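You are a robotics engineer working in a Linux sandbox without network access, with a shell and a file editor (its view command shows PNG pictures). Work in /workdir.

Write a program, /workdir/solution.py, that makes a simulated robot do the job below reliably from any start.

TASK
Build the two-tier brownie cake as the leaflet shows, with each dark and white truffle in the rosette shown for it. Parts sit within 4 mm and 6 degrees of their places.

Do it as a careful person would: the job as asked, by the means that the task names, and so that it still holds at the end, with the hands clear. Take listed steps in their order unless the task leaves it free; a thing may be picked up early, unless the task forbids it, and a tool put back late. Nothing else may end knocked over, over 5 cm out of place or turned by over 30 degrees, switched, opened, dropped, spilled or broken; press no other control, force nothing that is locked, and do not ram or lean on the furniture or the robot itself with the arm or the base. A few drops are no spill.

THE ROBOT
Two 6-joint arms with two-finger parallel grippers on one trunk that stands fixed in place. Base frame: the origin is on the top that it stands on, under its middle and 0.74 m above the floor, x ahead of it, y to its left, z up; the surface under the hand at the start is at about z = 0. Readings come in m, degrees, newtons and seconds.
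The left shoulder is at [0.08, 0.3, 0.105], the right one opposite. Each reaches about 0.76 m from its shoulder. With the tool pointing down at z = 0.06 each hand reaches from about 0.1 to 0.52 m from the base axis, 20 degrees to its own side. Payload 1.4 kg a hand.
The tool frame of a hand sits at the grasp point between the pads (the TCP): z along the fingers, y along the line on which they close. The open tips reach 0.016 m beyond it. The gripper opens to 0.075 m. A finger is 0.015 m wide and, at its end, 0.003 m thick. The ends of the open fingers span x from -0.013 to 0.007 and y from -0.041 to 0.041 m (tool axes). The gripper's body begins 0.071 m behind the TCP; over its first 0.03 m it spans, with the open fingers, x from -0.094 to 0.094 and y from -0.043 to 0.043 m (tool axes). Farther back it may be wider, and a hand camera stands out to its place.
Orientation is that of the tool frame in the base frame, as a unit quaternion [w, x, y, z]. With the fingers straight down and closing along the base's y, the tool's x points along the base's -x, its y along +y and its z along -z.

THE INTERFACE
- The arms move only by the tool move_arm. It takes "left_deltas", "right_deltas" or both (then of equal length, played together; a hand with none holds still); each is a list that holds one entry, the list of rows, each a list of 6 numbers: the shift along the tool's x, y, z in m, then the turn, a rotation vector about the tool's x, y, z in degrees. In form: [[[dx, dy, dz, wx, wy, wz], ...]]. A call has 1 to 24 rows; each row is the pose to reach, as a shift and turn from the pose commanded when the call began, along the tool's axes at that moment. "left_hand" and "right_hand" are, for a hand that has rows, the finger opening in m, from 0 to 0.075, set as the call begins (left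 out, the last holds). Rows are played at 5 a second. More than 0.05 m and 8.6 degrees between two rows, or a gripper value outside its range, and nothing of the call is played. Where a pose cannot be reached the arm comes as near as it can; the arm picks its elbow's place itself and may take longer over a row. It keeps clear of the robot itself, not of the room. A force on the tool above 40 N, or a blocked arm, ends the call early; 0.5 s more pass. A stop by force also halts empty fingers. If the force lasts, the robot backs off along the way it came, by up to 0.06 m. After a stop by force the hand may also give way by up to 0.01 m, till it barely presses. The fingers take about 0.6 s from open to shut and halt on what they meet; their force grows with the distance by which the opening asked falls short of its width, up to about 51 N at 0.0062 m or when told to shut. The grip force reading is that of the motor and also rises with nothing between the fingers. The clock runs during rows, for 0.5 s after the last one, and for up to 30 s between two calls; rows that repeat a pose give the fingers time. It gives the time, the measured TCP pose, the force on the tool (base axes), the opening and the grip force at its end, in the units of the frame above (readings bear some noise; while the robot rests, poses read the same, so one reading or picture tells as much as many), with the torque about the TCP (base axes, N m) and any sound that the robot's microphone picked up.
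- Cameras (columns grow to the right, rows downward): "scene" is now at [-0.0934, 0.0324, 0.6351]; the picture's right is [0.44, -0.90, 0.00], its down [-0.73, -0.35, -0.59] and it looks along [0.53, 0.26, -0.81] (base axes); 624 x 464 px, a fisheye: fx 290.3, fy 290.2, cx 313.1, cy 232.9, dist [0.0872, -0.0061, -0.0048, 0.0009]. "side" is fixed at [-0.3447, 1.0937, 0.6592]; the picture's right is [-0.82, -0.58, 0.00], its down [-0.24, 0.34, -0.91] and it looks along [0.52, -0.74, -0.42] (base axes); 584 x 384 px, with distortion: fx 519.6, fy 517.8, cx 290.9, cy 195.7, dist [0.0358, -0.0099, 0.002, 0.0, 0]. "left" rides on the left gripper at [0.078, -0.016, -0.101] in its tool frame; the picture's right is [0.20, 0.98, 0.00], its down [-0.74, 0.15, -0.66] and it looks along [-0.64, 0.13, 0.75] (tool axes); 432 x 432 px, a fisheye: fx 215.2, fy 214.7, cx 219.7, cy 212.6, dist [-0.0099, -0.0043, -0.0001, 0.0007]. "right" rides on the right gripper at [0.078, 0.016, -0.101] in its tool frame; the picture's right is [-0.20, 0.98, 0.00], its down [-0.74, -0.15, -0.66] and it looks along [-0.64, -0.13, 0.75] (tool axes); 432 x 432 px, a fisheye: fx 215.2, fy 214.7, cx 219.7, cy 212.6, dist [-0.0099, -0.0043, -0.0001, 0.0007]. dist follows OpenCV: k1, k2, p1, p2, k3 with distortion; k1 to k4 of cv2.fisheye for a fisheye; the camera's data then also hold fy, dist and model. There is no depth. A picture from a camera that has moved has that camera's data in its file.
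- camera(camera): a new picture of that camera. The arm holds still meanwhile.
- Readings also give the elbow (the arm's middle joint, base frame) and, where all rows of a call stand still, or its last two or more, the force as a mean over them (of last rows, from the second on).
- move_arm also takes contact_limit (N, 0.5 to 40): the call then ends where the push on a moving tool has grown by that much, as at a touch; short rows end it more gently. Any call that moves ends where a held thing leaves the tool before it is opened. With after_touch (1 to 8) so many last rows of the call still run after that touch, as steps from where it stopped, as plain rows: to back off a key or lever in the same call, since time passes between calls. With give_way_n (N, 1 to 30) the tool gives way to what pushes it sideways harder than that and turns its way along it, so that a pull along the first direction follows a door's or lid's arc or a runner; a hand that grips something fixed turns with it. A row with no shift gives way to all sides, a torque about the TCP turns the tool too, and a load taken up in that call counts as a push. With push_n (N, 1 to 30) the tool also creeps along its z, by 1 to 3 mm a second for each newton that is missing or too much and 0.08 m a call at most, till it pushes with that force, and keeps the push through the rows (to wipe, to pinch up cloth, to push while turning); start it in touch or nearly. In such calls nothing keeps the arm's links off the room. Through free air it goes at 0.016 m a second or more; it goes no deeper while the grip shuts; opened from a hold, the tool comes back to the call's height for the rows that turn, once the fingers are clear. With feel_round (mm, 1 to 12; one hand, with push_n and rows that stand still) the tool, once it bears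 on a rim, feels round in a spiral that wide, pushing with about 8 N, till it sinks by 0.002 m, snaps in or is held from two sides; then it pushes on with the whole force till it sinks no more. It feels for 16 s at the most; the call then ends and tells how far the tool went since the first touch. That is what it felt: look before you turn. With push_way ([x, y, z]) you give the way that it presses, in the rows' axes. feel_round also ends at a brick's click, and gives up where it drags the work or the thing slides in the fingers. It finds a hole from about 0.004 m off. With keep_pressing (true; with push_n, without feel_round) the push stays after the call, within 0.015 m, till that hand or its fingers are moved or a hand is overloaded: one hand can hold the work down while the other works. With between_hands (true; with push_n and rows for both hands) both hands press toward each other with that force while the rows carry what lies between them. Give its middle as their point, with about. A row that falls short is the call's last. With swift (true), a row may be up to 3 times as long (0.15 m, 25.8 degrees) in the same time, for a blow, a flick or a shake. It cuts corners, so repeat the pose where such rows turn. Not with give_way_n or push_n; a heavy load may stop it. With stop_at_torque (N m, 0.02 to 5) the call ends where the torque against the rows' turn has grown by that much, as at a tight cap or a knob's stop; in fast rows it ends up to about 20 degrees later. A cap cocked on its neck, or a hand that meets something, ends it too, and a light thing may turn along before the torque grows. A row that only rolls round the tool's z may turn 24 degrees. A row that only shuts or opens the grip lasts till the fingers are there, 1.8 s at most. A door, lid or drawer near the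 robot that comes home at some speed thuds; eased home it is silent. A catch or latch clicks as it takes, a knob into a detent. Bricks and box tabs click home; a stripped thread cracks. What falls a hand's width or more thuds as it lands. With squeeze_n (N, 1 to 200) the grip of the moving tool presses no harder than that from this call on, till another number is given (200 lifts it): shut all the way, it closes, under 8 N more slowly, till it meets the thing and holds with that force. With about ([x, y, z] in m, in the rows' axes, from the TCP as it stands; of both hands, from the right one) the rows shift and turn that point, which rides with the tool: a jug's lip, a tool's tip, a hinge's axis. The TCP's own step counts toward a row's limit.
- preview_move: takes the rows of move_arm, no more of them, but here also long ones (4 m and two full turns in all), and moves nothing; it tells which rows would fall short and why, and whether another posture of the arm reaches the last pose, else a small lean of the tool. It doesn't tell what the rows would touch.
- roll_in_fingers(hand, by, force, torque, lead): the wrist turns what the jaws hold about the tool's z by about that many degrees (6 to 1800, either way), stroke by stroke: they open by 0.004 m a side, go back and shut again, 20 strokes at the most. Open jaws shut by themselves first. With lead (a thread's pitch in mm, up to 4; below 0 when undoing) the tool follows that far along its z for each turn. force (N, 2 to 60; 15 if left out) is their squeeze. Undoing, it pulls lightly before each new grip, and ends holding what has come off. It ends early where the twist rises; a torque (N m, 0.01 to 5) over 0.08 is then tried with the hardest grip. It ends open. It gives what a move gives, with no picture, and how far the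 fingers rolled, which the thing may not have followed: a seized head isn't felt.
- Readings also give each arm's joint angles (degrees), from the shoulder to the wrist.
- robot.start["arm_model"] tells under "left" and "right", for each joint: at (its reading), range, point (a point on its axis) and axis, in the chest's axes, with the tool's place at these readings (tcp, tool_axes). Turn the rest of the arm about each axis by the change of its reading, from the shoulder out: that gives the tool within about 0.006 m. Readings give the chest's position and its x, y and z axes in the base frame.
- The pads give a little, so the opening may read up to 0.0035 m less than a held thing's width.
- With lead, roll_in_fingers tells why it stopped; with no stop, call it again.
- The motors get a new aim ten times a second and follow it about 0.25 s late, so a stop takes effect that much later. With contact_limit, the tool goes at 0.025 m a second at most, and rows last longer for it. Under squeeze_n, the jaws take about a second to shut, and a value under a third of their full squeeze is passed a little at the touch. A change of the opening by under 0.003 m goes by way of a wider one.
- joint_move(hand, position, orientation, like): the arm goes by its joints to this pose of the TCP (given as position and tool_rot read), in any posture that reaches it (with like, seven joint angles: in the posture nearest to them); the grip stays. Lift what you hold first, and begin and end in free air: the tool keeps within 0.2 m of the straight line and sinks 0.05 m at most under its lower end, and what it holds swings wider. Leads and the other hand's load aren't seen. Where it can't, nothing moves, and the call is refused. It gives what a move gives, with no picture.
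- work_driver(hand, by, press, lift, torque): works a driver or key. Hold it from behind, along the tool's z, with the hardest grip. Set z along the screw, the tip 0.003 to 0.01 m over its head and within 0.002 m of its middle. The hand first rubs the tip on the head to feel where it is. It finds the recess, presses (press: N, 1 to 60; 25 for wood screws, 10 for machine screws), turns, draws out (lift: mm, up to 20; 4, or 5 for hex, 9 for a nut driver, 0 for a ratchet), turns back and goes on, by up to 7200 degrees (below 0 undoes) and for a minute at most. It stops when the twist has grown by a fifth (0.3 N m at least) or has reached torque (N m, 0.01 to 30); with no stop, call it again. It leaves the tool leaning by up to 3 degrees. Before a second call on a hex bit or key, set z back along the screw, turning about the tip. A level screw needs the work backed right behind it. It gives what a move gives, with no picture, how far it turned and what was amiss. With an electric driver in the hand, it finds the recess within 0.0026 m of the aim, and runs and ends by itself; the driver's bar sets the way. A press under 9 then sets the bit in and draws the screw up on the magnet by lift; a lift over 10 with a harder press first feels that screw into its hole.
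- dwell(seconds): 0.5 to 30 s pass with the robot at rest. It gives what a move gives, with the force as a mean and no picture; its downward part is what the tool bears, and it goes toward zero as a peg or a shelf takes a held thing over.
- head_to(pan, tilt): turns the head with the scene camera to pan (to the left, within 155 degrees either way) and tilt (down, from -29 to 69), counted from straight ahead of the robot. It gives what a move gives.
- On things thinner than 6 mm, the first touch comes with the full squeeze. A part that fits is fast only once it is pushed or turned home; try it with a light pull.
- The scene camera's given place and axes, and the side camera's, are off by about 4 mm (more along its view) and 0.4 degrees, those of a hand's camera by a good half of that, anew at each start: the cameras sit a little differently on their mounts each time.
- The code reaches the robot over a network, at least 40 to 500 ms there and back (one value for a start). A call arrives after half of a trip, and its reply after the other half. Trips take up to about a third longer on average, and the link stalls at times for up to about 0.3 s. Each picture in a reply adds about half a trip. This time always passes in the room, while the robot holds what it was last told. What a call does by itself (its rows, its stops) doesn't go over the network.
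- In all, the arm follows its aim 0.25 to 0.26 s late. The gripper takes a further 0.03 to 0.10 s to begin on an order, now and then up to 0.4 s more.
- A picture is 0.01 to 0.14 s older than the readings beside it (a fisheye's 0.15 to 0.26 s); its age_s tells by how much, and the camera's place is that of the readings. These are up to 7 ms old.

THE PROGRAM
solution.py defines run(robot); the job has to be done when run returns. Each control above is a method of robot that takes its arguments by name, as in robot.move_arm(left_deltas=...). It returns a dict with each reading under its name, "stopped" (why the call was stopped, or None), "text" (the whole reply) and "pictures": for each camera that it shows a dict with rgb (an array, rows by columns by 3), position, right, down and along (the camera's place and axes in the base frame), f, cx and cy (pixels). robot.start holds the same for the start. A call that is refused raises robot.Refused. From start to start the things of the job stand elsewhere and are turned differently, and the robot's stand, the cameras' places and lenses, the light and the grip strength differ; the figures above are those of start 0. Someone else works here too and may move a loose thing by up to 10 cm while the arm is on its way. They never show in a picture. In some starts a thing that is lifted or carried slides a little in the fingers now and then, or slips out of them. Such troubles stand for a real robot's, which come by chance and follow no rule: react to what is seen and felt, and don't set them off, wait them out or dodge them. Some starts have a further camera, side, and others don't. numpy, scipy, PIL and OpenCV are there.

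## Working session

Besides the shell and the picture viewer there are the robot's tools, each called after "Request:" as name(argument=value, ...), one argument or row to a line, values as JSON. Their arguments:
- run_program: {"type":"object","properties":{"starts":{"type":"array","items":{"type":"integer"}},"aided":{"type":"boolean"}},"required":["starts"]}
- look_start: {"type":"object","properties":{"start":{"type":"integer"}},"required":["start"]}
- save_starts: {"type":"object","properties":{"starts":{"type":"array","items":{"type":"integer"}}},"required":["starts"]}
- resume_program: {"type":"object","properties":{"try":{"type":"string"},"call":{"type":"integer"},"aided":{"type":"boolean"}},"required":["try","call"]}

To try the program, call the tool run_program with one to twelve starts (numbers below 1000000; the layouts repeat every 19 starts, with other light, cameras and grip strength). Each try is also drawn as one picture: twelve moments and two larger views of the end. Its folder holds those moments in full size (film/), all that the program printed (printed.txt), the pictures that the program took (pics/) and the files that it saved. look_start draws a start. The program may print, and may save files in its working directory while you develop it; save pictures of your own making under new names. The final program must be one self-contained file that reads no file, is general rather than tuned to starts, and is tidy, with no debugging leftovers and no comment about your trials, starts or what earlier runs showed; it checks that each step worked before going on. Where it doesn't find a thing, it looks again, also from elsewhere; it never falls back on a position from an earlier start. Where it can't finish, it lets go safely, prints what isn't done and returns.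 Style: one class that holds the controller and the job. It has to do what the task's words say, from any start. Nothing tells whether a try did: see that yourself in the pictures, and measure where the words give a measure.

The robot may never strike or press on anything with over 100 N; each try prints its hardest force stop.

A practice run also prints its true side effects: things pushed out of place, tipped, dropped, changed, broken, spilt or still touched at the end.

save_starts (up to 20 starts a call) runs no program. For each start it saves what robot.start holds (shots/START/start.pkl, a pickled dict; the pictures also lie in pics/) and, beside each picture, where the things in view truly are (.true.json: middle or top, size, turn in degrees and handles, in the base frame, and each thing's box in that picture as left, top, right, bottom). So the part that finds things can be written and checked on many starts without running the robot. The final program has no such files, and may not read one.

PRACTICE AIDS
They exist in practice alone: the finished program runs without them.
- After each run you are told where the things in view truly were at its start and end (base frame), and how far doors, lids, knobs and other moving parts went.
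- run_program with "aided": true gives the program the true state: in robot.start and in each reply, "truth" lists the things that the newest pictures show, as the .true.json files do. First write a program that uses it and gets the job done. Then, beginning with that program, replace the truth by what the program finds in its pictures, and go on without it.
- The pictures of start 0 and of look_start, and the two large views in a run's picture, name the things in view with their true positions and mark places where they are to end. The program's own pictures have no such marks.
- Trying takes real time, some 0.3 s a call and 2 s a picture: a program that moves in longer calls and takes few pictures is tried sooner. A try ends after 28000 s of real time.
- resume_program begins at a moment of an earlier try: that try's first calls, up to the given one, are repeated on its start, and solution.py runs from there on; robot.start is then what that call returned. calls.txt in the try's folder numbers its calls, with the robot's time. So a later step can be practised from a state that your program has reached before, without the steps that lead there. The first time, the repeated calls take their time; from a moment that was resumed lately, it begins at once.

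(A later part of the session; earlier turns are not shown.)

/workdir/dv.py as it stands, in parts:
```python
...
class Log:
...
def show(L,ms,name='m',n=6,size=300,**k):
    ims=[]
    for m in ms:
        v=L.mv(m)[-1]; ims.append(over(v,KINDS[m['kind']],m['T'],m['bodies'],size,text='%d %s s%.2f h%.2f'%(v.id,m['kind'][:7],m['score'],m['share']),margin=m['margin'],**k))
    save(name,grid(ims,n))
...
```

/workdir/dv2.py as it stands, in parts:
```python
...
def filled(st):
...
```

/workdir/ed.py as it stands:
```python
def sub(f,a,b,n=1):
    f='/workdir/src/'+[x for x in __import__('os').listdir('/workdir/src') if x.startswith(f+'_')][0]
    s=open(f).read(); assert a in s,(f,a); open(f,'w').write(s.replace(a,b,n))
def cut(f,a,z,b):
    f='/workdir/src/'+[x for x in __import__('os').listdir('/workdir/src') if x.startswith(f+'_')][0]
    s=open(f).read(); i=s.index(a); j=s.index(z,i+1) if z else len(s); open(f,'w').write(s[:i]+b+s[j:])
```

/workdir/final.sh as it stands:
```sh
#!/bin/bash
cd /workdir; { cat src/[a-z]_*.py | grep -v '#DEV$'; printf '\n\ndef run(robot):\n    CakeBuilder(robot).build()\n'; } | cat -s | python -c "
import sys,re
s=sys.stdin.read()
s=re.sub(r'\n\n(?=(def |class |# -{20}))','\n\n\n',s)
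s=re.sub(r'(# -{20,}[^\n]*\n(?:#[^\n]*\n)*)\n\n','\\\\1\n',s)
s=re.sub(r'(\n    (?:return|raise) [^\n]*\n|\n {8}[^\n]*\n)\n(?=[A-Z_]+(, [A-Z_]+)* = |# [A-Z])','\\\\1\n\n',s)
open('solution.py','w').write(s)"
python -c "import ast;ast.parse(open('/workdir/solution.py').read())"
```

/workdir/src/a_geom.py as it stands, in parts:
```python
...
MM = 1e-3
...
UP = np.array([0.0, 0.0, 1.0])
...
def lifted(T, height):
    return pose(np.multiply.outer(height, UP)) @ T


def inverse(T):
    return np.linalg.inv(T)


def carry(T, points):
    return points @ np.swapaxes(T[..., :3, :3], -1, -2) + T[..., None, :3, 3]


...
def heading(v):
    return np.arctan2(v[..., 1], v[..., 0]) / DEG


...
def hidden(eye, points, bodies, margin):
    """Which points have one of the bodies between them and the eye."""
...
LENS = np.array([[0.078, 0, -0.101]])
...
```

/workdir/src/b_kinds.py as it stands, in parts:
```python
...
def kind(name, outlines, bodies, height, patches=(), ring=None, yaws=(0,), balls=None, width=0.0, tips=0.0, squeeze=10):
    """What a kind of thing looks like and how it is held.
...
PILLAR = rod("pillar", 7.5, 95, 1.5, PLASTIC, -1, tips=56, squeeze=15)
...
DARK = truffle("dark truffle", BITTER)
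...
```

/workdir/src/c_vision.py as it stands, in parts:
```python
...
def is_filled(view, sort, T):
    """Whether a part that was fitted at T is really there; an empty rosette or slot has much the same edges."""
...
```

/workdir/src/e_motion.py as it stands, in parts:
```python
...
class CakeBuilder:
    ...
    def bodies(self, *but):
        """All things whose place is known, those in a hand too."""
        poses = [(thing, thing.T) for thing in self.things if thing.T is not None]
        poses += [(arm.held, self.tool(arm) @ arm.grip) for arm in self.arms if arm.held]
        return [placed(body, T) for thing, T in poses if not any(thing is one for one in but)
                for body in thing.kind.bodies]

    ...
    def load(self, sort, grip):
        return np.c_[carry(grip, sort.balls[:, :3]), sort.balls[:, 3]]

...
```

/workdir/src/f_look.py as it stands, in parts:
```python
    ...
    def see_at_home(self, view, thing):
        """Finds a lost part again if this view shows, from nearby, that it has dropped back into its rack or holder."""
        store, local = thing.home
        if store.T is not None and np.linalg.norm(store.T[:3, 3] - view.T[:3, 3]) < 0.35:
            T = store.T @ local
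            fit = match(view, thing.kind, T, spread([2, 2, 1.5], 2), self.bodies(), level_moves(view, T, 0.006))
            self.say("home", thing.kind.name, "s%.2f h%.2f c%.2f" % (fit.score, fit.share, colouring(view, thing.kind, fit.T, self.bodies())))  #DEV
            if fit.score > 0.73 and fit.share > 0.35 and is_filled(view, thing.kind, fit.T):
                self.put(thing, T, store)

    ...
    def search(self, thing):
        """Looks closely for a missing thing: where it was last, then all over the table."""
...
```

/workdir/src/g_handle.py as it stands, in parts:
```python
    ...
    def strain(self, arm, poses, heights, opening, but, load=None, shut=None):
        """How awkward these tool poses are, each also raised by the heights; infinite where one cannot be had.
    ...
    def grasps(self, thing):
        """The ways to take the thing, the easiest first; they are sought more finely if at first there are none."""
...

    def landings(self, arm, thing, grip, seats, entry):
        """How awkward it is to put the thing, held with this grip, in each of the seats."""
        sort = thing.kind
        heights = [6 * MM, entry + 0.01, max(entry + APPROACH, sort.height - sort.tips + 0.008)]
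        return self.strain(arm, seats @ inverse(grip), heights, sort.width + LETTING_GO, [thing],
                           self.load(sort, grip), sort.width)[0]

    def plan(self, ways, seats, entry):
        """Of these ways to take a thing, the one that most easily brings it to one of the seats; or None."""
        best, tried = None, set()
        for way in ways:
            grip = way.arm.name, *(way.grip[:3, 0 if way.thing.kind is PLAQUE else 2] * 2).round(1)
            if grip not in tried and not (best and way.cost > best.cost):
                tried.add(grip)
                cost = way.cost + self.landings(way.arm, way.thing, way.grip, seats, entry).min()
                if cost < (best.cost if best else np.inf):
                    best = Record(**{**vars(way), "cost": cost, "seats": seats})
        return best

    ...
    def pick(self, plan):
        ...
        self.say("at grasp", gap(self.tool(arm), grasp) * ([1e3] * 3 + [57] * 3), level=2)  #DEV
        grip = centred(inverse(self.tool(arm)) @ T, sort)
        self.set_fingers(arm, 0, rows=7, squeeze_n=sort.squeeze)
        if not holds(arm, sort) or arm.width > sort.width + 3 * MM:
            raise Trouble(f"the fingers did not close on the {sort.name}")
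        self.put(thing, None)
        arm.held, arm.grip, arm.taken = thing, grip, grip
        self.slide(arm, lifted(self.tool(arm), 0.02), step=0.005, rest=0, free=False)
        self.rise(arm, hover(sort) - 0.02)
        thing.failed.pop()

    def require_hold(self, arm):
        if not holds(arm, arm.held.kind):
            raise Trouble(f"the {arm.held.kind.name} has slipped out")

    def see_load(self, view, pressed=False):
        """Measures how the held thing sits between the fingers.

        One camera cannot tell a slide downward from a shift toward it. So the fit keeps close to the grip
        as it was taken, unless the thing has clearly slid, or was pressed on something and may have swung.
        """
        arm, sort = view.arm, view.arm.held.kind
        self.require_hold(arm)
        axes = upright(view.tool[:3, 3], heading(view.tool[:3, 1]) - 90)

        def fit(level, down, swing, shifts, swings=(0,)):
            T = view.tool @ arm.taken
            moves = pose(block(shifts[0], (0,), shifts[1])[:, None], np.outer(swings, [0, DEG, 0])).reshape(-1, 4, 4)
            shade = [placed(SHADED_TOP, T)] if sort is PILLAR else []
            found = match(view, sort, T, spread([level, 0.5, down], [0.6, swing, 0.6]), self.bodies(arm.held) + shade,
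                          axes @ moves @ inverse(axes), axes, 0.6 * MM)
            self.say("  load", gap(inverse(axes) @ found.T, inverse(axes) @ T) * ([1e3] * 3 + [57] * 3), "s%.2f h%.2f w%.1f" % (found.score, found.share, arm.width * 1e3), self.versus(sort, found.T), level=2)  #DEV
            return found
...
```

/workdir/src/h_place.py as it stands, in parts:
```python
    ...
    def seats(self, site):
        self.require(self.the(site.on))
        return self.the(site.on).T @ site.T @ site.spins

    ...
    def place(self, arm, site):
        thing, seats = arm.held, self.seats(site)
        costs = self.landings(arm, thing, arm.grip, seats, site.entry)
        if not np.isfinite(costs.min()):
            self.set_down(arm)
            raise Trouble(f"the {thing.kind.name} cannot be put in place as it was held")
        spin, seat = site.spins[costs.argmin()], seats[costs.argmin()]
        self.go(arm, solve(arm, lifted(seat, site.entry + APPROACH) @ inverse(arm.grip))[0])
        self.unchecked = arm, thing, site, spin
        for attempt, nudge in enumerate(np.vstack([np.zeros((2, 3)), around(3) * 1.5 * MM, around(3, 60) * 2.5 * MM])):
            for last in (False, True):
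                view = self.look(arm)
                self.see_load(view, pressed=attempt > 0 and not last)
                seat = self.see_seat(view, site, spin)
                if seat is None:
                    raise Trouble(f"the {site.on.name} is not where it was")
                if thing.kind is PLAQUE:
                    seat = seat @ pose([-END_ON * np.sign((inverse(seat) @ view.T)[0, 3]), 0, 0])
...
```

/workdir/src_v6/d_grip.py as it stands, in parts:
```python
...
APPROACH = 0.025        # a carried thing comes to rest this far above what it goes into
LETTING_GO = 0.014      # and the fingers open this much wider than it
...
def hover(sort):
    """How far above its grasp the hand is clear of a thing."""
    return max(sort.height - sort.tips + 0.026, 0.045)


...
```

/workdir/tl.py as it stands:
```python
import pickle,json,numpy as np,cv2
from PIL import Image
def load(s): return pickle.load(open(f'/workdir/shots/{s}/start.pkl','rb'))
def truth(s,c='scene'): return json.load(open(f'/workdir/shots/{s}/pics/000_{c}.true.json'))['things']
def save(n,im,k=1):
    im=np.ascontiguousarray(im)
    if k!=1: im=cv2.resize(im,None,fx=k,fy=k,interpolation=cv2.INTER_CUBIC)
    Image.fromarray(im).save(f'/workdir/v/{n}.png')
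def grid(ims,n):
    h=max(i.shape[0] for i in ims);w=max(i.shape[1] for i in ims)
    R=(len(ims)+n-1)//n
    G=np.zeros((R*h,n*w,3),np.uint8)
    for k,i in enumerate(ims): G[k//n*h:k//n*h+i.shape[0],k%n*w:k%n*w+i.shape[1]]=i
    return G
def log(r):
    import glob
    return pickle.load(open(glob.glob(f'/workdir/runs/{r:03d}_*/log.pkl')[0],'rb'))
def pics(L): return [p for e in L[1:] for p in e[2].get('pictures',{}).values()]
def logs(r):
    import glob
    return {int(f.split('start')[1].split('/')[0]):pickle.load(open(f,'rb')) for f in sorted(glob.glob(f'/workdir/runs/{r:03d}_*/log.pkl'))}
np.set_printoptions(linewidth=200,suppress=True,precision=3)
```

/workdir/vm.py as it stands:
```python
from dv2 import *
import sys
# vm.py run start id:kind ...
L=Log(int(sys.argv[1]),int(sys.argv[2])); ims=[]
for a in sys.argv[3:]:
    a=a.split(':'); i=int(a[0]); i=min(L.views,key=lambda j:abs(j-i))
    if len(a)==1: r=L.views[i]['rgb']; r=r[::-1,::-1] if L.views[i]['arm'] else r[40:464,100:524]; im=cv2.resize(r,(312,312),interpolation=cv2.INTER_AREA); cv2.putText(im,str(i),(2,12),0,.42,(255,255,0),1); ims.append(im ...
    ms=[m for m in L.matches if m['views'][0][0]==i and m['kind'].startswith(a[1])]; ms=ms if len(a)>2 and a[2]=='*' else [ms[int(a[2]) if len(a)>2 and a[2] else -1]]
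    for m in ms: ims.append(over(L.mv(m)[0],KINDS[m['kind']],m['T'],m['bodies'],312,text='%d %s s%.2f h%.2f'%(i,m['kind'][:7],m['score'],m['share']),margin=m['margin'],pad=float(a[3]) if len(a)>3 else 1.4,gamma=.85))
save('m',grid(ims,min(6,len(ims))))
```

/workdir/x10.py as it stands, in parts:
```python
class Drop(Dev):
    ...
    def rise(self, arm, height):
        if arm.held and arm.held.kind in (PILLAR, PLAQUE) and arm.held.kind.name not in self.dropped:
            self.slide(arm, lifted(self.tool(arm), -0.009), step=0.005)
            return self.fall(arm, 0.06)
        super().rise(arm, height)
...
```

```bash
cd /workdir && cat > p1.py <<'EOF'
from ed import *
sub('f', "if fit.score > 0.73 and fit.share > 0.35 and is_filled(view, thing.kind, fit.T):", """least = 0.55 if thing.kind is PILLAR else 0.73
            if fit.score > least and fit.share > 0.35 and is_filled(view, thing.kind, fit.T):""")
sub('g', """        self.rise(arm, hover(sort) - 0.02)
""", """        self.rise(arm, hover(sort) - 0.02)
        self.require_hold(arm)
""")
sub('h', """        self.unchecked = arm, thing, site, spin
        for attempt""", """        self.require_hold(arm)
        self.unchecked = arm, thing, site, spin
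        for attempt""")
EOF
python p1.py; W=170 ./sd 27 106 2 485 524; python vm.py 27 106 502:cake:* 2>&1 | tail -3
```

```text
[485] see cake [0.2 0.3 -0.4 0 -0 -0] s0.91 h0.72 chi 2
[485] CHECK dark truffle [0.4 -0.4 0.2 0 -0.1 0] s1.00 h0.44 True TRUE [-0 -0 0] tilt 0 yaw -128.0
[485] === white truffle right pitch 40 cost 6.8
[490] see white truffle [1.3 -0 0.3 -0 -0 -0] s0.98 h1.00 chi 2
[492] see white truffle [0.9 -0.2 0.3 0 -0 0] s0.91 h1.00 chi 1
[494] at grasp [-0.9 0.2 -0.2 0.3 0 -0.1]
[500] load [-0.6 -0.7 -0.3 -0.4 -0.7 -0.1] s0.94 h0.58 w22.5 TRUE [-1 -1 -1] tilt 1 yaw 44.0
[500] load [-0.1 -0.7 -0.6 -0.4 -0.1 -0.1] s0.83 h0.58 w22.5 TRUE [-2 -2 -1] tilt 1 yaw 44.0
[500] see cake [-0.2 0.4 0.2 -0.1 0.1 -0.1] s0.79 h0.20 chi 9
[502] load [-0.1 -0.4 0.3 -0.2 -0.1 -0.1] s0.70 h0.19 w22.5 TRUE [-1 -2 -0] tilt 1 yaw 44.0
[502] load [-0 -0.4 0.3 -0.2 0 -0.1] s0.70 h0.19 w22.5 TRUE [-1 -2 -0] tilt 1 yaw 44.0
[502] see cake None s0.70 h0.12 chi -1
[502] TROUBLE the cake is not where it was
[513] load [-0.7 -0.8 -0.2 -0.3 -0.3 -0.1] s0.84 h0.49 w22.5 TRUE [-1 -2 -1] tilt 1 yaw 44.0
[513] load [-0.1 -0.9 -0.5 -0.4 -0.1 -0.1] s0.73 h0.53 w22.5 TRUE [-2 -2 -1] tilt 1 yaw 44.0
[513] see cake [-0.5 0.3 0.3 -0.1 0.1 -0.1] s0.71 h0.21 chi 5
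[515] load [0 0 0 0 0 0] s0.00 h0.00 w22.5 TRUE [-0 -2 -0] tilt 0 yaw 44.0
[515] load [0 0 0 0 0 0] s0.00 h0.00 w22.5 TRUE [-0 -2 -0] tilt 0 yaw 44.0
[515] see cake [-0.7 -0.1 0.2 -0.1 0.1 0] s0.61 h0.14 chi 9
[517] sunk [-0.2 1.3 3.9]
[519] seat [1.9 1.9 -0]
[524] see cake [-0.7 0.5 0.2 -0.1 0.1 -0] s0.70 h0.16 chi 4
[524] CHECK white truffle [1.7 1.2 2.1 0.2 -0.2 -0.2] s1.00 h0.32 True TRUE [2 1 -0] tilt 0 yaw 45.0
[524] === dark truffle left pitch 32 cost 4.8
```

View /workdir/v/m.png

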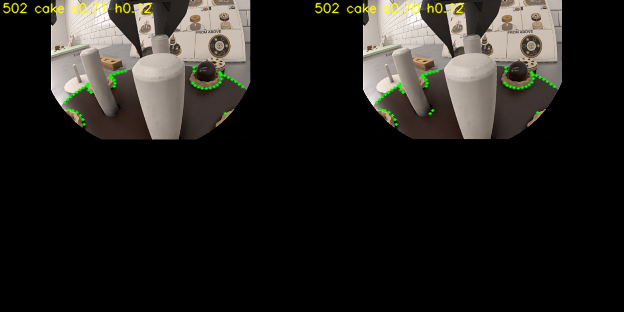

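```bash
cd /workdir && cat > t68.py <<'EOF'
import glob,re
n=0
for f in sorted(glob.glob('runs/02[137]_*/said.txt')):
    cur=None;rows=[]
    for l in open(f):
        m=re.search(r'=== (.*)',l)
        if m: cur=[m[1],[],[]]; rows.append(cur)
        if cur and ' load ' in l: cur[1].append(float(re.search(r' h([\d.]+)',l)[1]))
        if cur and 'see cake' in l: cur[2].append(float(re.search(r' h([\d.]+)',l)[1]))
    for r in rows:
        if r[1] and r[2]:
            n+=1
            if min(r[1])<.3 or min(r[2])<.22: print(f[5:-9],r[0],min(r[1]),min(r[2]))
print(n)
EOF
python t68.py; cat t6.py | head -40
```

```text
021_start101 dark truffle right pitch 16.0 cost 2.9 0.0 0.27
021_start105 white truffle right pitch 40.0 cost 7.0 0.0 0.16
021_start106 white truffle right pitch 40.0 cost 6.8 0.0 0.12
021_start111 white truffle right pitch 24.0 cost 3.4 0.0 0.28
023_start112 white truffle right pitch 32 cost 5.7 0.0 0.23
023_start112 dark truffle right pitch 40 cost 7.9 0.16 0.18
023_start113 white truffle right pitch 24 cost 3.7 0.19 0.19
023_start114 white truffle right pitch 32 cost 6.2 0.0 0.23
023_start117 white truffle right pitch 24 cost 4.0 0.21 0.2
023_start120 white truffle right pitch 16 cost 2.7 0.26 0.32
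023_start120 dark truffle right pitch 16 cost 2.9 0.29 0.27
027_start106 white truffle right pitch 16 cost 3.3 0.29 0.51
027_start106 white truffle right pitch 40 cost 6.8 0.0 0.12
027_start111 white truffle right pitch 24 cost 3.4 0.41 0.21
275
from dv2 import *
import time,sys
for st in map(int,sys.argv[1:]) if sys.argv[1:] else range(19):
    b=filled(st); o=''; t0=time.time()
    for site in STEPS:
        seats=b.seats(site); C=[t for t in b.things if t.kind is site.kind and t.site is None]; K=[t for t in C if t.T is not None]
        p=easiest(b.plan(b.grasps(t),seats,site.entry) for t in K); t=p.thing if p else C[0]
        o+=' %s%d/%.0f'%(p.arm.name[0],PITCH(p),p.cost) if p else ' NONE-'+site.kind.name[:5]+(str((t.T[:2,3]*1e3).round()) if t.T is not None else '?')
        if not p or p.cost>AWKWARD:
            r=easiest(b.relay(t,seats,site.entry) for t in K); o+='(relay %s)'%(r and '%s%d/%.0f'%(r.arm.name[0],PITCH(r),r.cost)); t=r.thing if r else t
        b.put(t,seats[0],b.the(site.on)); t.site=site
    print(st,o,round(time.time()-t0),flush=True)
```

```bash
cd /workdir && (OMP_NUM_THREADS=1 timeout 280 python t6.py 11 10 16 17 > o1.txt 2>&1 & OMP_NUM_THREADS=1 timeout 280 python t6.py 0 3 6 18 > o2.txt 2>&1; wait); cat o1.txt o2.txt
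cat > p1.py <<'EOF'
from ed import *
cut('g', '    def landings(', '    def plan(', '''    def landings(self, arm, thing, grip, seats, entry):
        """How awkward it is to put the thing, held with this grip, in each of the seats; on the cake it should show."""
        sort, tools = thing.kind, seats @ inverse(grip)
        heights = [6 * MM, entry + 0.01, max(entry + APPROACH, sort.height - sort.tips + 0.008)]
        costs = self.strain(arm, tools, heights, sort.width + LETTING_GO, [thing], self.load(sort, grip), sort.width)[0]
        if entry:
            eyes = carry(lifted(tools, entry + 0.01), LENS + [0, -0.016 * arm.side, 0])[:, 0]
            costs += 2 * hidden(seats[0, :3, 3] + (entry + 0.015) * UP, eyes, self.bodies(thing), 4 * MM)
        return costs

''')
EOF
python p1.py; (OMP_NUM_THREADS=1 timeout 280 python t6.py 11 10 16 17 > o1.txt 2>&1 & OMP_NUM_THREADS=1 timeout 280 python t6.py 0 3 6 18 > o2.txt 2>&1; wait); echo; cat o1.txt o2.txt
```

```text
11  l16/2 l16/2 l16/1 r16/3 l24/4 r40/7 l32/5 r32/6 NONE-dark [590. -60.](relay None) r24/4 l16/1 l16/5 l24/3 l24/4 r48/5 17
10  l16/2 l16/2 l16/1 r16/3 l16/3 r40/7 l24/4 r32/7 r16/4 r24/4 l16/2 l24/3 l32/5 l24/3 r48/5 11
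16  l16/2 l16/2 l16/1 l8/2 l16/3 r24/3 r24/3 r24/3 r0/3 r24/4 l24/2 l24/3 r24/4 r24/3 r32/2 11
17  l16/2 l16/2 l16/1 l40/7 l16/2 r16/2 r16/3 r32/6 l40/8 NONE-plaqu[ 385. -244.](relay r0/2) l16/1 l24/3 l24/3 l24/4 r48/5 14
0  l16/2 l16/2 l16/1 l8/2 l8/2 r32/6 l16/3 r24/5 r16/3 r24/4 l16/0 l16/4 r40/6 r32/5 r48/5 11
3  l16/2 l16/2 l16/1 r16/3 r24/3 r32/6 r24/4 r-16/7 l24/4 r24/4 l16/1 l32/5 r32/5 r32/4 r40/3 10
6  l8/1 l8/1 l8/0 r16/3 l8/2 r16/3 r24/3 r24/3 l0/4 r20/5 l16/0 l24/3 r24/4 r24/3 r32/2 11
18  l16/2 l16/2 l16/1 r8/3 l16/3 r24/4 l8/3 r24/3 r16/3 r24/4 l24/3 l24/3 r32/4 r32/5 r40/3 12

11  l16/2 l16/2 l16/1 r16/3 l24/4 r40/9 l32/5 r32/6 NONE-dark [590. -60.](relay None) r24/4 l16/1 l16/5 l24/3 l24/4 r48/5 18
10  l16/2 l16/2 l16/1 r16/3 l16/3 r40/9 l24/4 r32/7 r16/4 r24/4 l16/2 l24/3 l32/5 l24/3 r48/5 11
16  l16/2 l16/2 l16/1 l8/2 l16/3 r24/4 r24/3 r24/3 r0/3 r24/4 l24/2 l24/3 r24/4 r24/3 r32/2 11
17  l16/2 l16/2 l16/1 l40/7 l16/2 r16/2 r16/3 r32/6 l40/8 NONE-plaqu[ 385. -244.](relay r0/2) l16/1 l24/3 l24/3 l24/4 r48/5 14
0  l16/2 l16/2 l16/1 l8/2 l8/2 r32/7 l16/3 r24/5 r16/3 r24/4 l16/0 l16/4 r40/6 r32/5 r48/5 12
3  l16/2 l16/2 l16/1 r16/3 r24/3 r32/6 r24/4 r-16/7 l24/4 r24/4 l16/1 l32/5 r32/5 r32/4 r40/3 10
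6  l8/1 l8/1 l8/0 r16/3 l8/2 r16/3 r24/3 r24/3 l0/4 r20/5 l16/0 l24/3 r24/4 r24/3 r32/2 11
18  l16/2 l16/2 l16/1 r8/3 l16/3 r24/4 l8/3 r24/3 r16/3 r24/4 l24/3 l24/3 r32/4 r32/5 r40/3 12
```

```bash
cd /workdir && sed -n '/def filled/,$p' dv2.py; sed -n '/^def fill/,/^def offline/p' dv.py; cat > t69.py <<'EOF'
from dv2 import *
b=filled(11)
print([(t.kind.name,(t.T[:2,3]*1e3).round(),round(heading(t.T[:3,0]))) for t in b.things[:4]])
t=[t for t in b.things if t.kind is DARK and t.T[0,3]>.55][0]
print(t.T[:3,3],len(b.grasps(t)), b.arms[1].points[0])
for r,st in((27,106),(21,106),(26,106)):
    L=Log(r,st); v=list(L.views.values())[-1]; print([(n,(T[:2,3]*1e3).round(),round(heading(T[:3,0]))) for n,T,*_ in v['things'][:4]])
    for i,v in L.views.items():
        D=[T for n,T,*_ in v['things'] if n=='dark truffle' and T is not None and T[0,3]>.55]
        if D: last=(i,D[0][:3,3],v['things'][0][1][:3,3],heading(v['things'][0][1][:3,0]))
    print(last)
EOF
python t69.py
```

```text
def filled(st):
    b=off(st); TT=truths(st%19)+truths(st%19+19); C=np.array([t['centre'] for t in TT if t['name']=='pink candle'][0])*[1,1,0]
    b.the(HOLDER).T=pose(C); b.the(RACK).T=pose(C+[.075,.61,0]); b.the(LEAFLET).T=upright(C+[.165,.345,0],0)
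    for s in (st%19,st%19+19):
        o=off(s); o.review(o.look())
        if o.the(LEAFLET).T is not None: b.the(LEAFLET).T=o.the(LEAFLET).T
    for t in TT:
        k=NAMES.get(t['name']); T=upright(np.array(t['centre'])*[1,1,0],t['yaw'])
        if k and not any(x.kind is k and x.T is not None and np.linalg.norm(x.T[:3,3]-T[:3,3])<.01 for x in b.things):
            f=[x for x in b.things if x.kind is k and x.T is None and x.base is None]
            if f: f[0].T=T
    b.settle()
    for a in b.arms: a.calibrated=True; a.q=PARKED.copy()
    return b
def restored(L,st,i):
    "builder with the state of the log at call i"
    b=off(st%19); c=L.calls[i-1]; d=L.views[max(j for j in L.views if j<=i)]
    for t,x in zip(b.things,d['things']): t.T=x[1]; t.base=None; t.site=STEPS[0] if x[4] else None
    for a,x in zip(b.arms,c['arms']):
        a.q=x['q']; a.errors=x['errors']; a.calibrated=True; a.width=[k['reply'][a.name+'_grip_width'] for k in L.calls[:i] if a.name+'_grip_width' in k['reply']][-1]
        if x['held']: a.held=b.the(KINDS[x['held']]); a.held.T=None; a.grip=a.taken=x['grip']
    return b
[('leaflet', array([550., 150.]), 0), ('cake', array([334., 135.]), -91), ('pillar rack', array([460., 415.]), 0), ('candle holder', array([ 385., -195.]), 0)]
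[ 0.59 -0.06  0.  ] 0 [ 0.06  -0.3    0.064]
[('leaflet', array([565., 191.]), 0), ('cake', array([333., 136.]), -91), ('pillar rack', array([461., 416.]), 0), ('candle holder', array([ 385., -194.]), 1)]
(597, array([ 0.589, -0.059,  0.   ]), array([0.565, 0.191, 0.   ]), np.float64(-0.004798494057490512))
[('leaflet', array([564., 189.]), 0), ('cake', array([334., 134.]), -91), ('pillar rack', array([461., 415.]), 0), ('candle holder', array([ 385., -194.]), 0)]
(310, array([ 0.588, -0.059,  0.   ]), array([0.564, 0.189, 0.   ]), np.float64(-0.08279137309596948))
[('leaflet', array([566., 190.]), 0), ('cake', array([334., 135.]), -91), ('pillar rack', array([462., 415.]), 0), ('candle holder', array([ 386., -194.]), 0)]
(649, array([ 0.59 , -0.061,  0.   ]), array([0.566, 0.19 , 0.   ]), np.float64(-0.10023261361401688))
```

```bash
cd /workdir && ./final.sh && cp solution.py final_a.py && rm -rf src_v7 && cp -r src src_v7 && awk 'length>120{print FNR": "length}' solution.py; grep -nE "self\.(say|tell|versus|last)\b|DEV|DEBUG|open\(|pickle|truth" solution.py; python -c "
import solution; print(solution.run)"; sed -n '/the job$/,$p' solution.py | sed -n '/def turn_over/,$p'
```

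```text
<function run at 0x7f28f6b25800>
    def turn_over(self, thing):
        """Tips a fallen truffle so far that, let go, it drops on its base or, from upside down, on its side."""
        tipped = pose(1.37 * WAIST, [0, (30 if tilt(thing.T) > 45 else 60) * DEG, 0]) @ pose(-WAIST)
        ways = self.grasps(thing)
        plan = easiest(self.plan(ways, turns @ tipped, 0) for turns in self.free_spots(thing, thing.T[:3, 3])[:6])
        if plan is None:
            raise Trouble(f"the {thing.kind.name} cannot be turned over")
        self.pick(plan)
        self.set_down(plan.arm, plan.seats)

    def parts_for(self, site):
        """The parts that may go to the site, as far as they can be found, and stood up again if they fell."""
        parts = [thing for thing in self.things if thing.kind is site.kind and thing.site is None]
        if any(thing.T is None for thing in parts):
            self.survey()
        if all(thing.T is None for thing in parts):
            self.search(parts[0])
        parts = [thing for thing in parts if thing.T is not None]
        sound = [thing for thing in parts if not thing.fallen]
        if sound:
            return sound
        for _ in range(4):
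            self.see_rest(parts[0])
            if not parts[0].fallen:
                return parts[:1]
            self.turn_over(parts[0])
        raise Trouble(f"the {site.kind.name} does not stay upright")

    def do_step(self, site):
        """Fetches a part for the site and puts it there, or at least brings it nearer."""
        arm = next((arm for arm in self.arms if arm.held), None)
        if arm is None and self.unchecked:
            return self.inspect(*self.unchecked)
        if arm is None:
            parts, seats = self.parts_for(site), self.seats(site)
            plan = easiest(self.plan(self.grasps(thing), seats, site.entry) for thing in parts)
            if plan is None or plan.cost > AWKWARD:
                first = easiest(self.relay(thing, seats, site.entry) for thing in parts)
                if first and (plan is None or first.cost < plan.cost - 2):
                    self.pick(first)
                    return self.set_down(first.arm, first.seats)
            if plan is None:
                raise Trouble(f"no {site.kind.name} can be taken to its place")
            arm = plan.arm
            self.pick(plan)
        if site.kind is PLATE:
            self.see_sockets(arm)
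        self.place(arm, site)

    def recover(self):
        """After trouble: frees the hands of what they do not hold, raises them and looks over the table."""
        for arm in self.arms:
            self.set_fingers(arm, 0 if arm.held else arm.opening, rows=2)
            if arm.held and not holds(arm, arm.held.kind):
                arm.held.fallen, arm.held = arm.held.kind in TRUFFLES, None
            if not arm.held and arm.opening == 0:
                self.set_fingers(arm, arm.width + LETTING_GO)
            if self.room_now(arm, arm.q) < 0.01:
                self.rise(arm, 0.04)
            if arm.calibrated and self.missing():
                self.review(self.look(arm))
        self.survey()

    def undone(self):
        return [site for site in STEPS if not any(thing.site is site for thing in self.things)]

    def build(self):
        self.call("head_to", pan=0, tilt=54)
        tries, upset = 0, True
        while self.undone() and tries < 10:
            site = self.undone()[0]
            try:
                if upset:
                    self.recover()
                for arm in self.arms:
                    if not arm.calibrated and arm.lessons < 3:
                        self.require(self.cake)
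                        self.calibrate(arm)
                    if arm.held and tries % 4 == 3:
                        self.set_down(arm)
                self.do_step(site)
                upset = False
            except Trouble as trouble:
                print(f"Looking again, as {trouble}.")
                upset = True
            tries = tries + 1 if any(site is one for one in self.undone()) else 0
        self.finish()

    def finish(self):
        """Leaves what is still held on the table, takes the hands away and tells what is not done."""
        for arm, _ in product(self.arms, range(3)):
            try:
                if arm.held:
                    self.set_down(arm)
                self.park(arm)
            except Trouble as trouble:
                print("While clearing away:", trouble)
        if self.undone():
            print("Not done:", ", ".join(site.kind.name for site in self.undone()))


def run(robot):
    CakeBuilder(robot).build()
```

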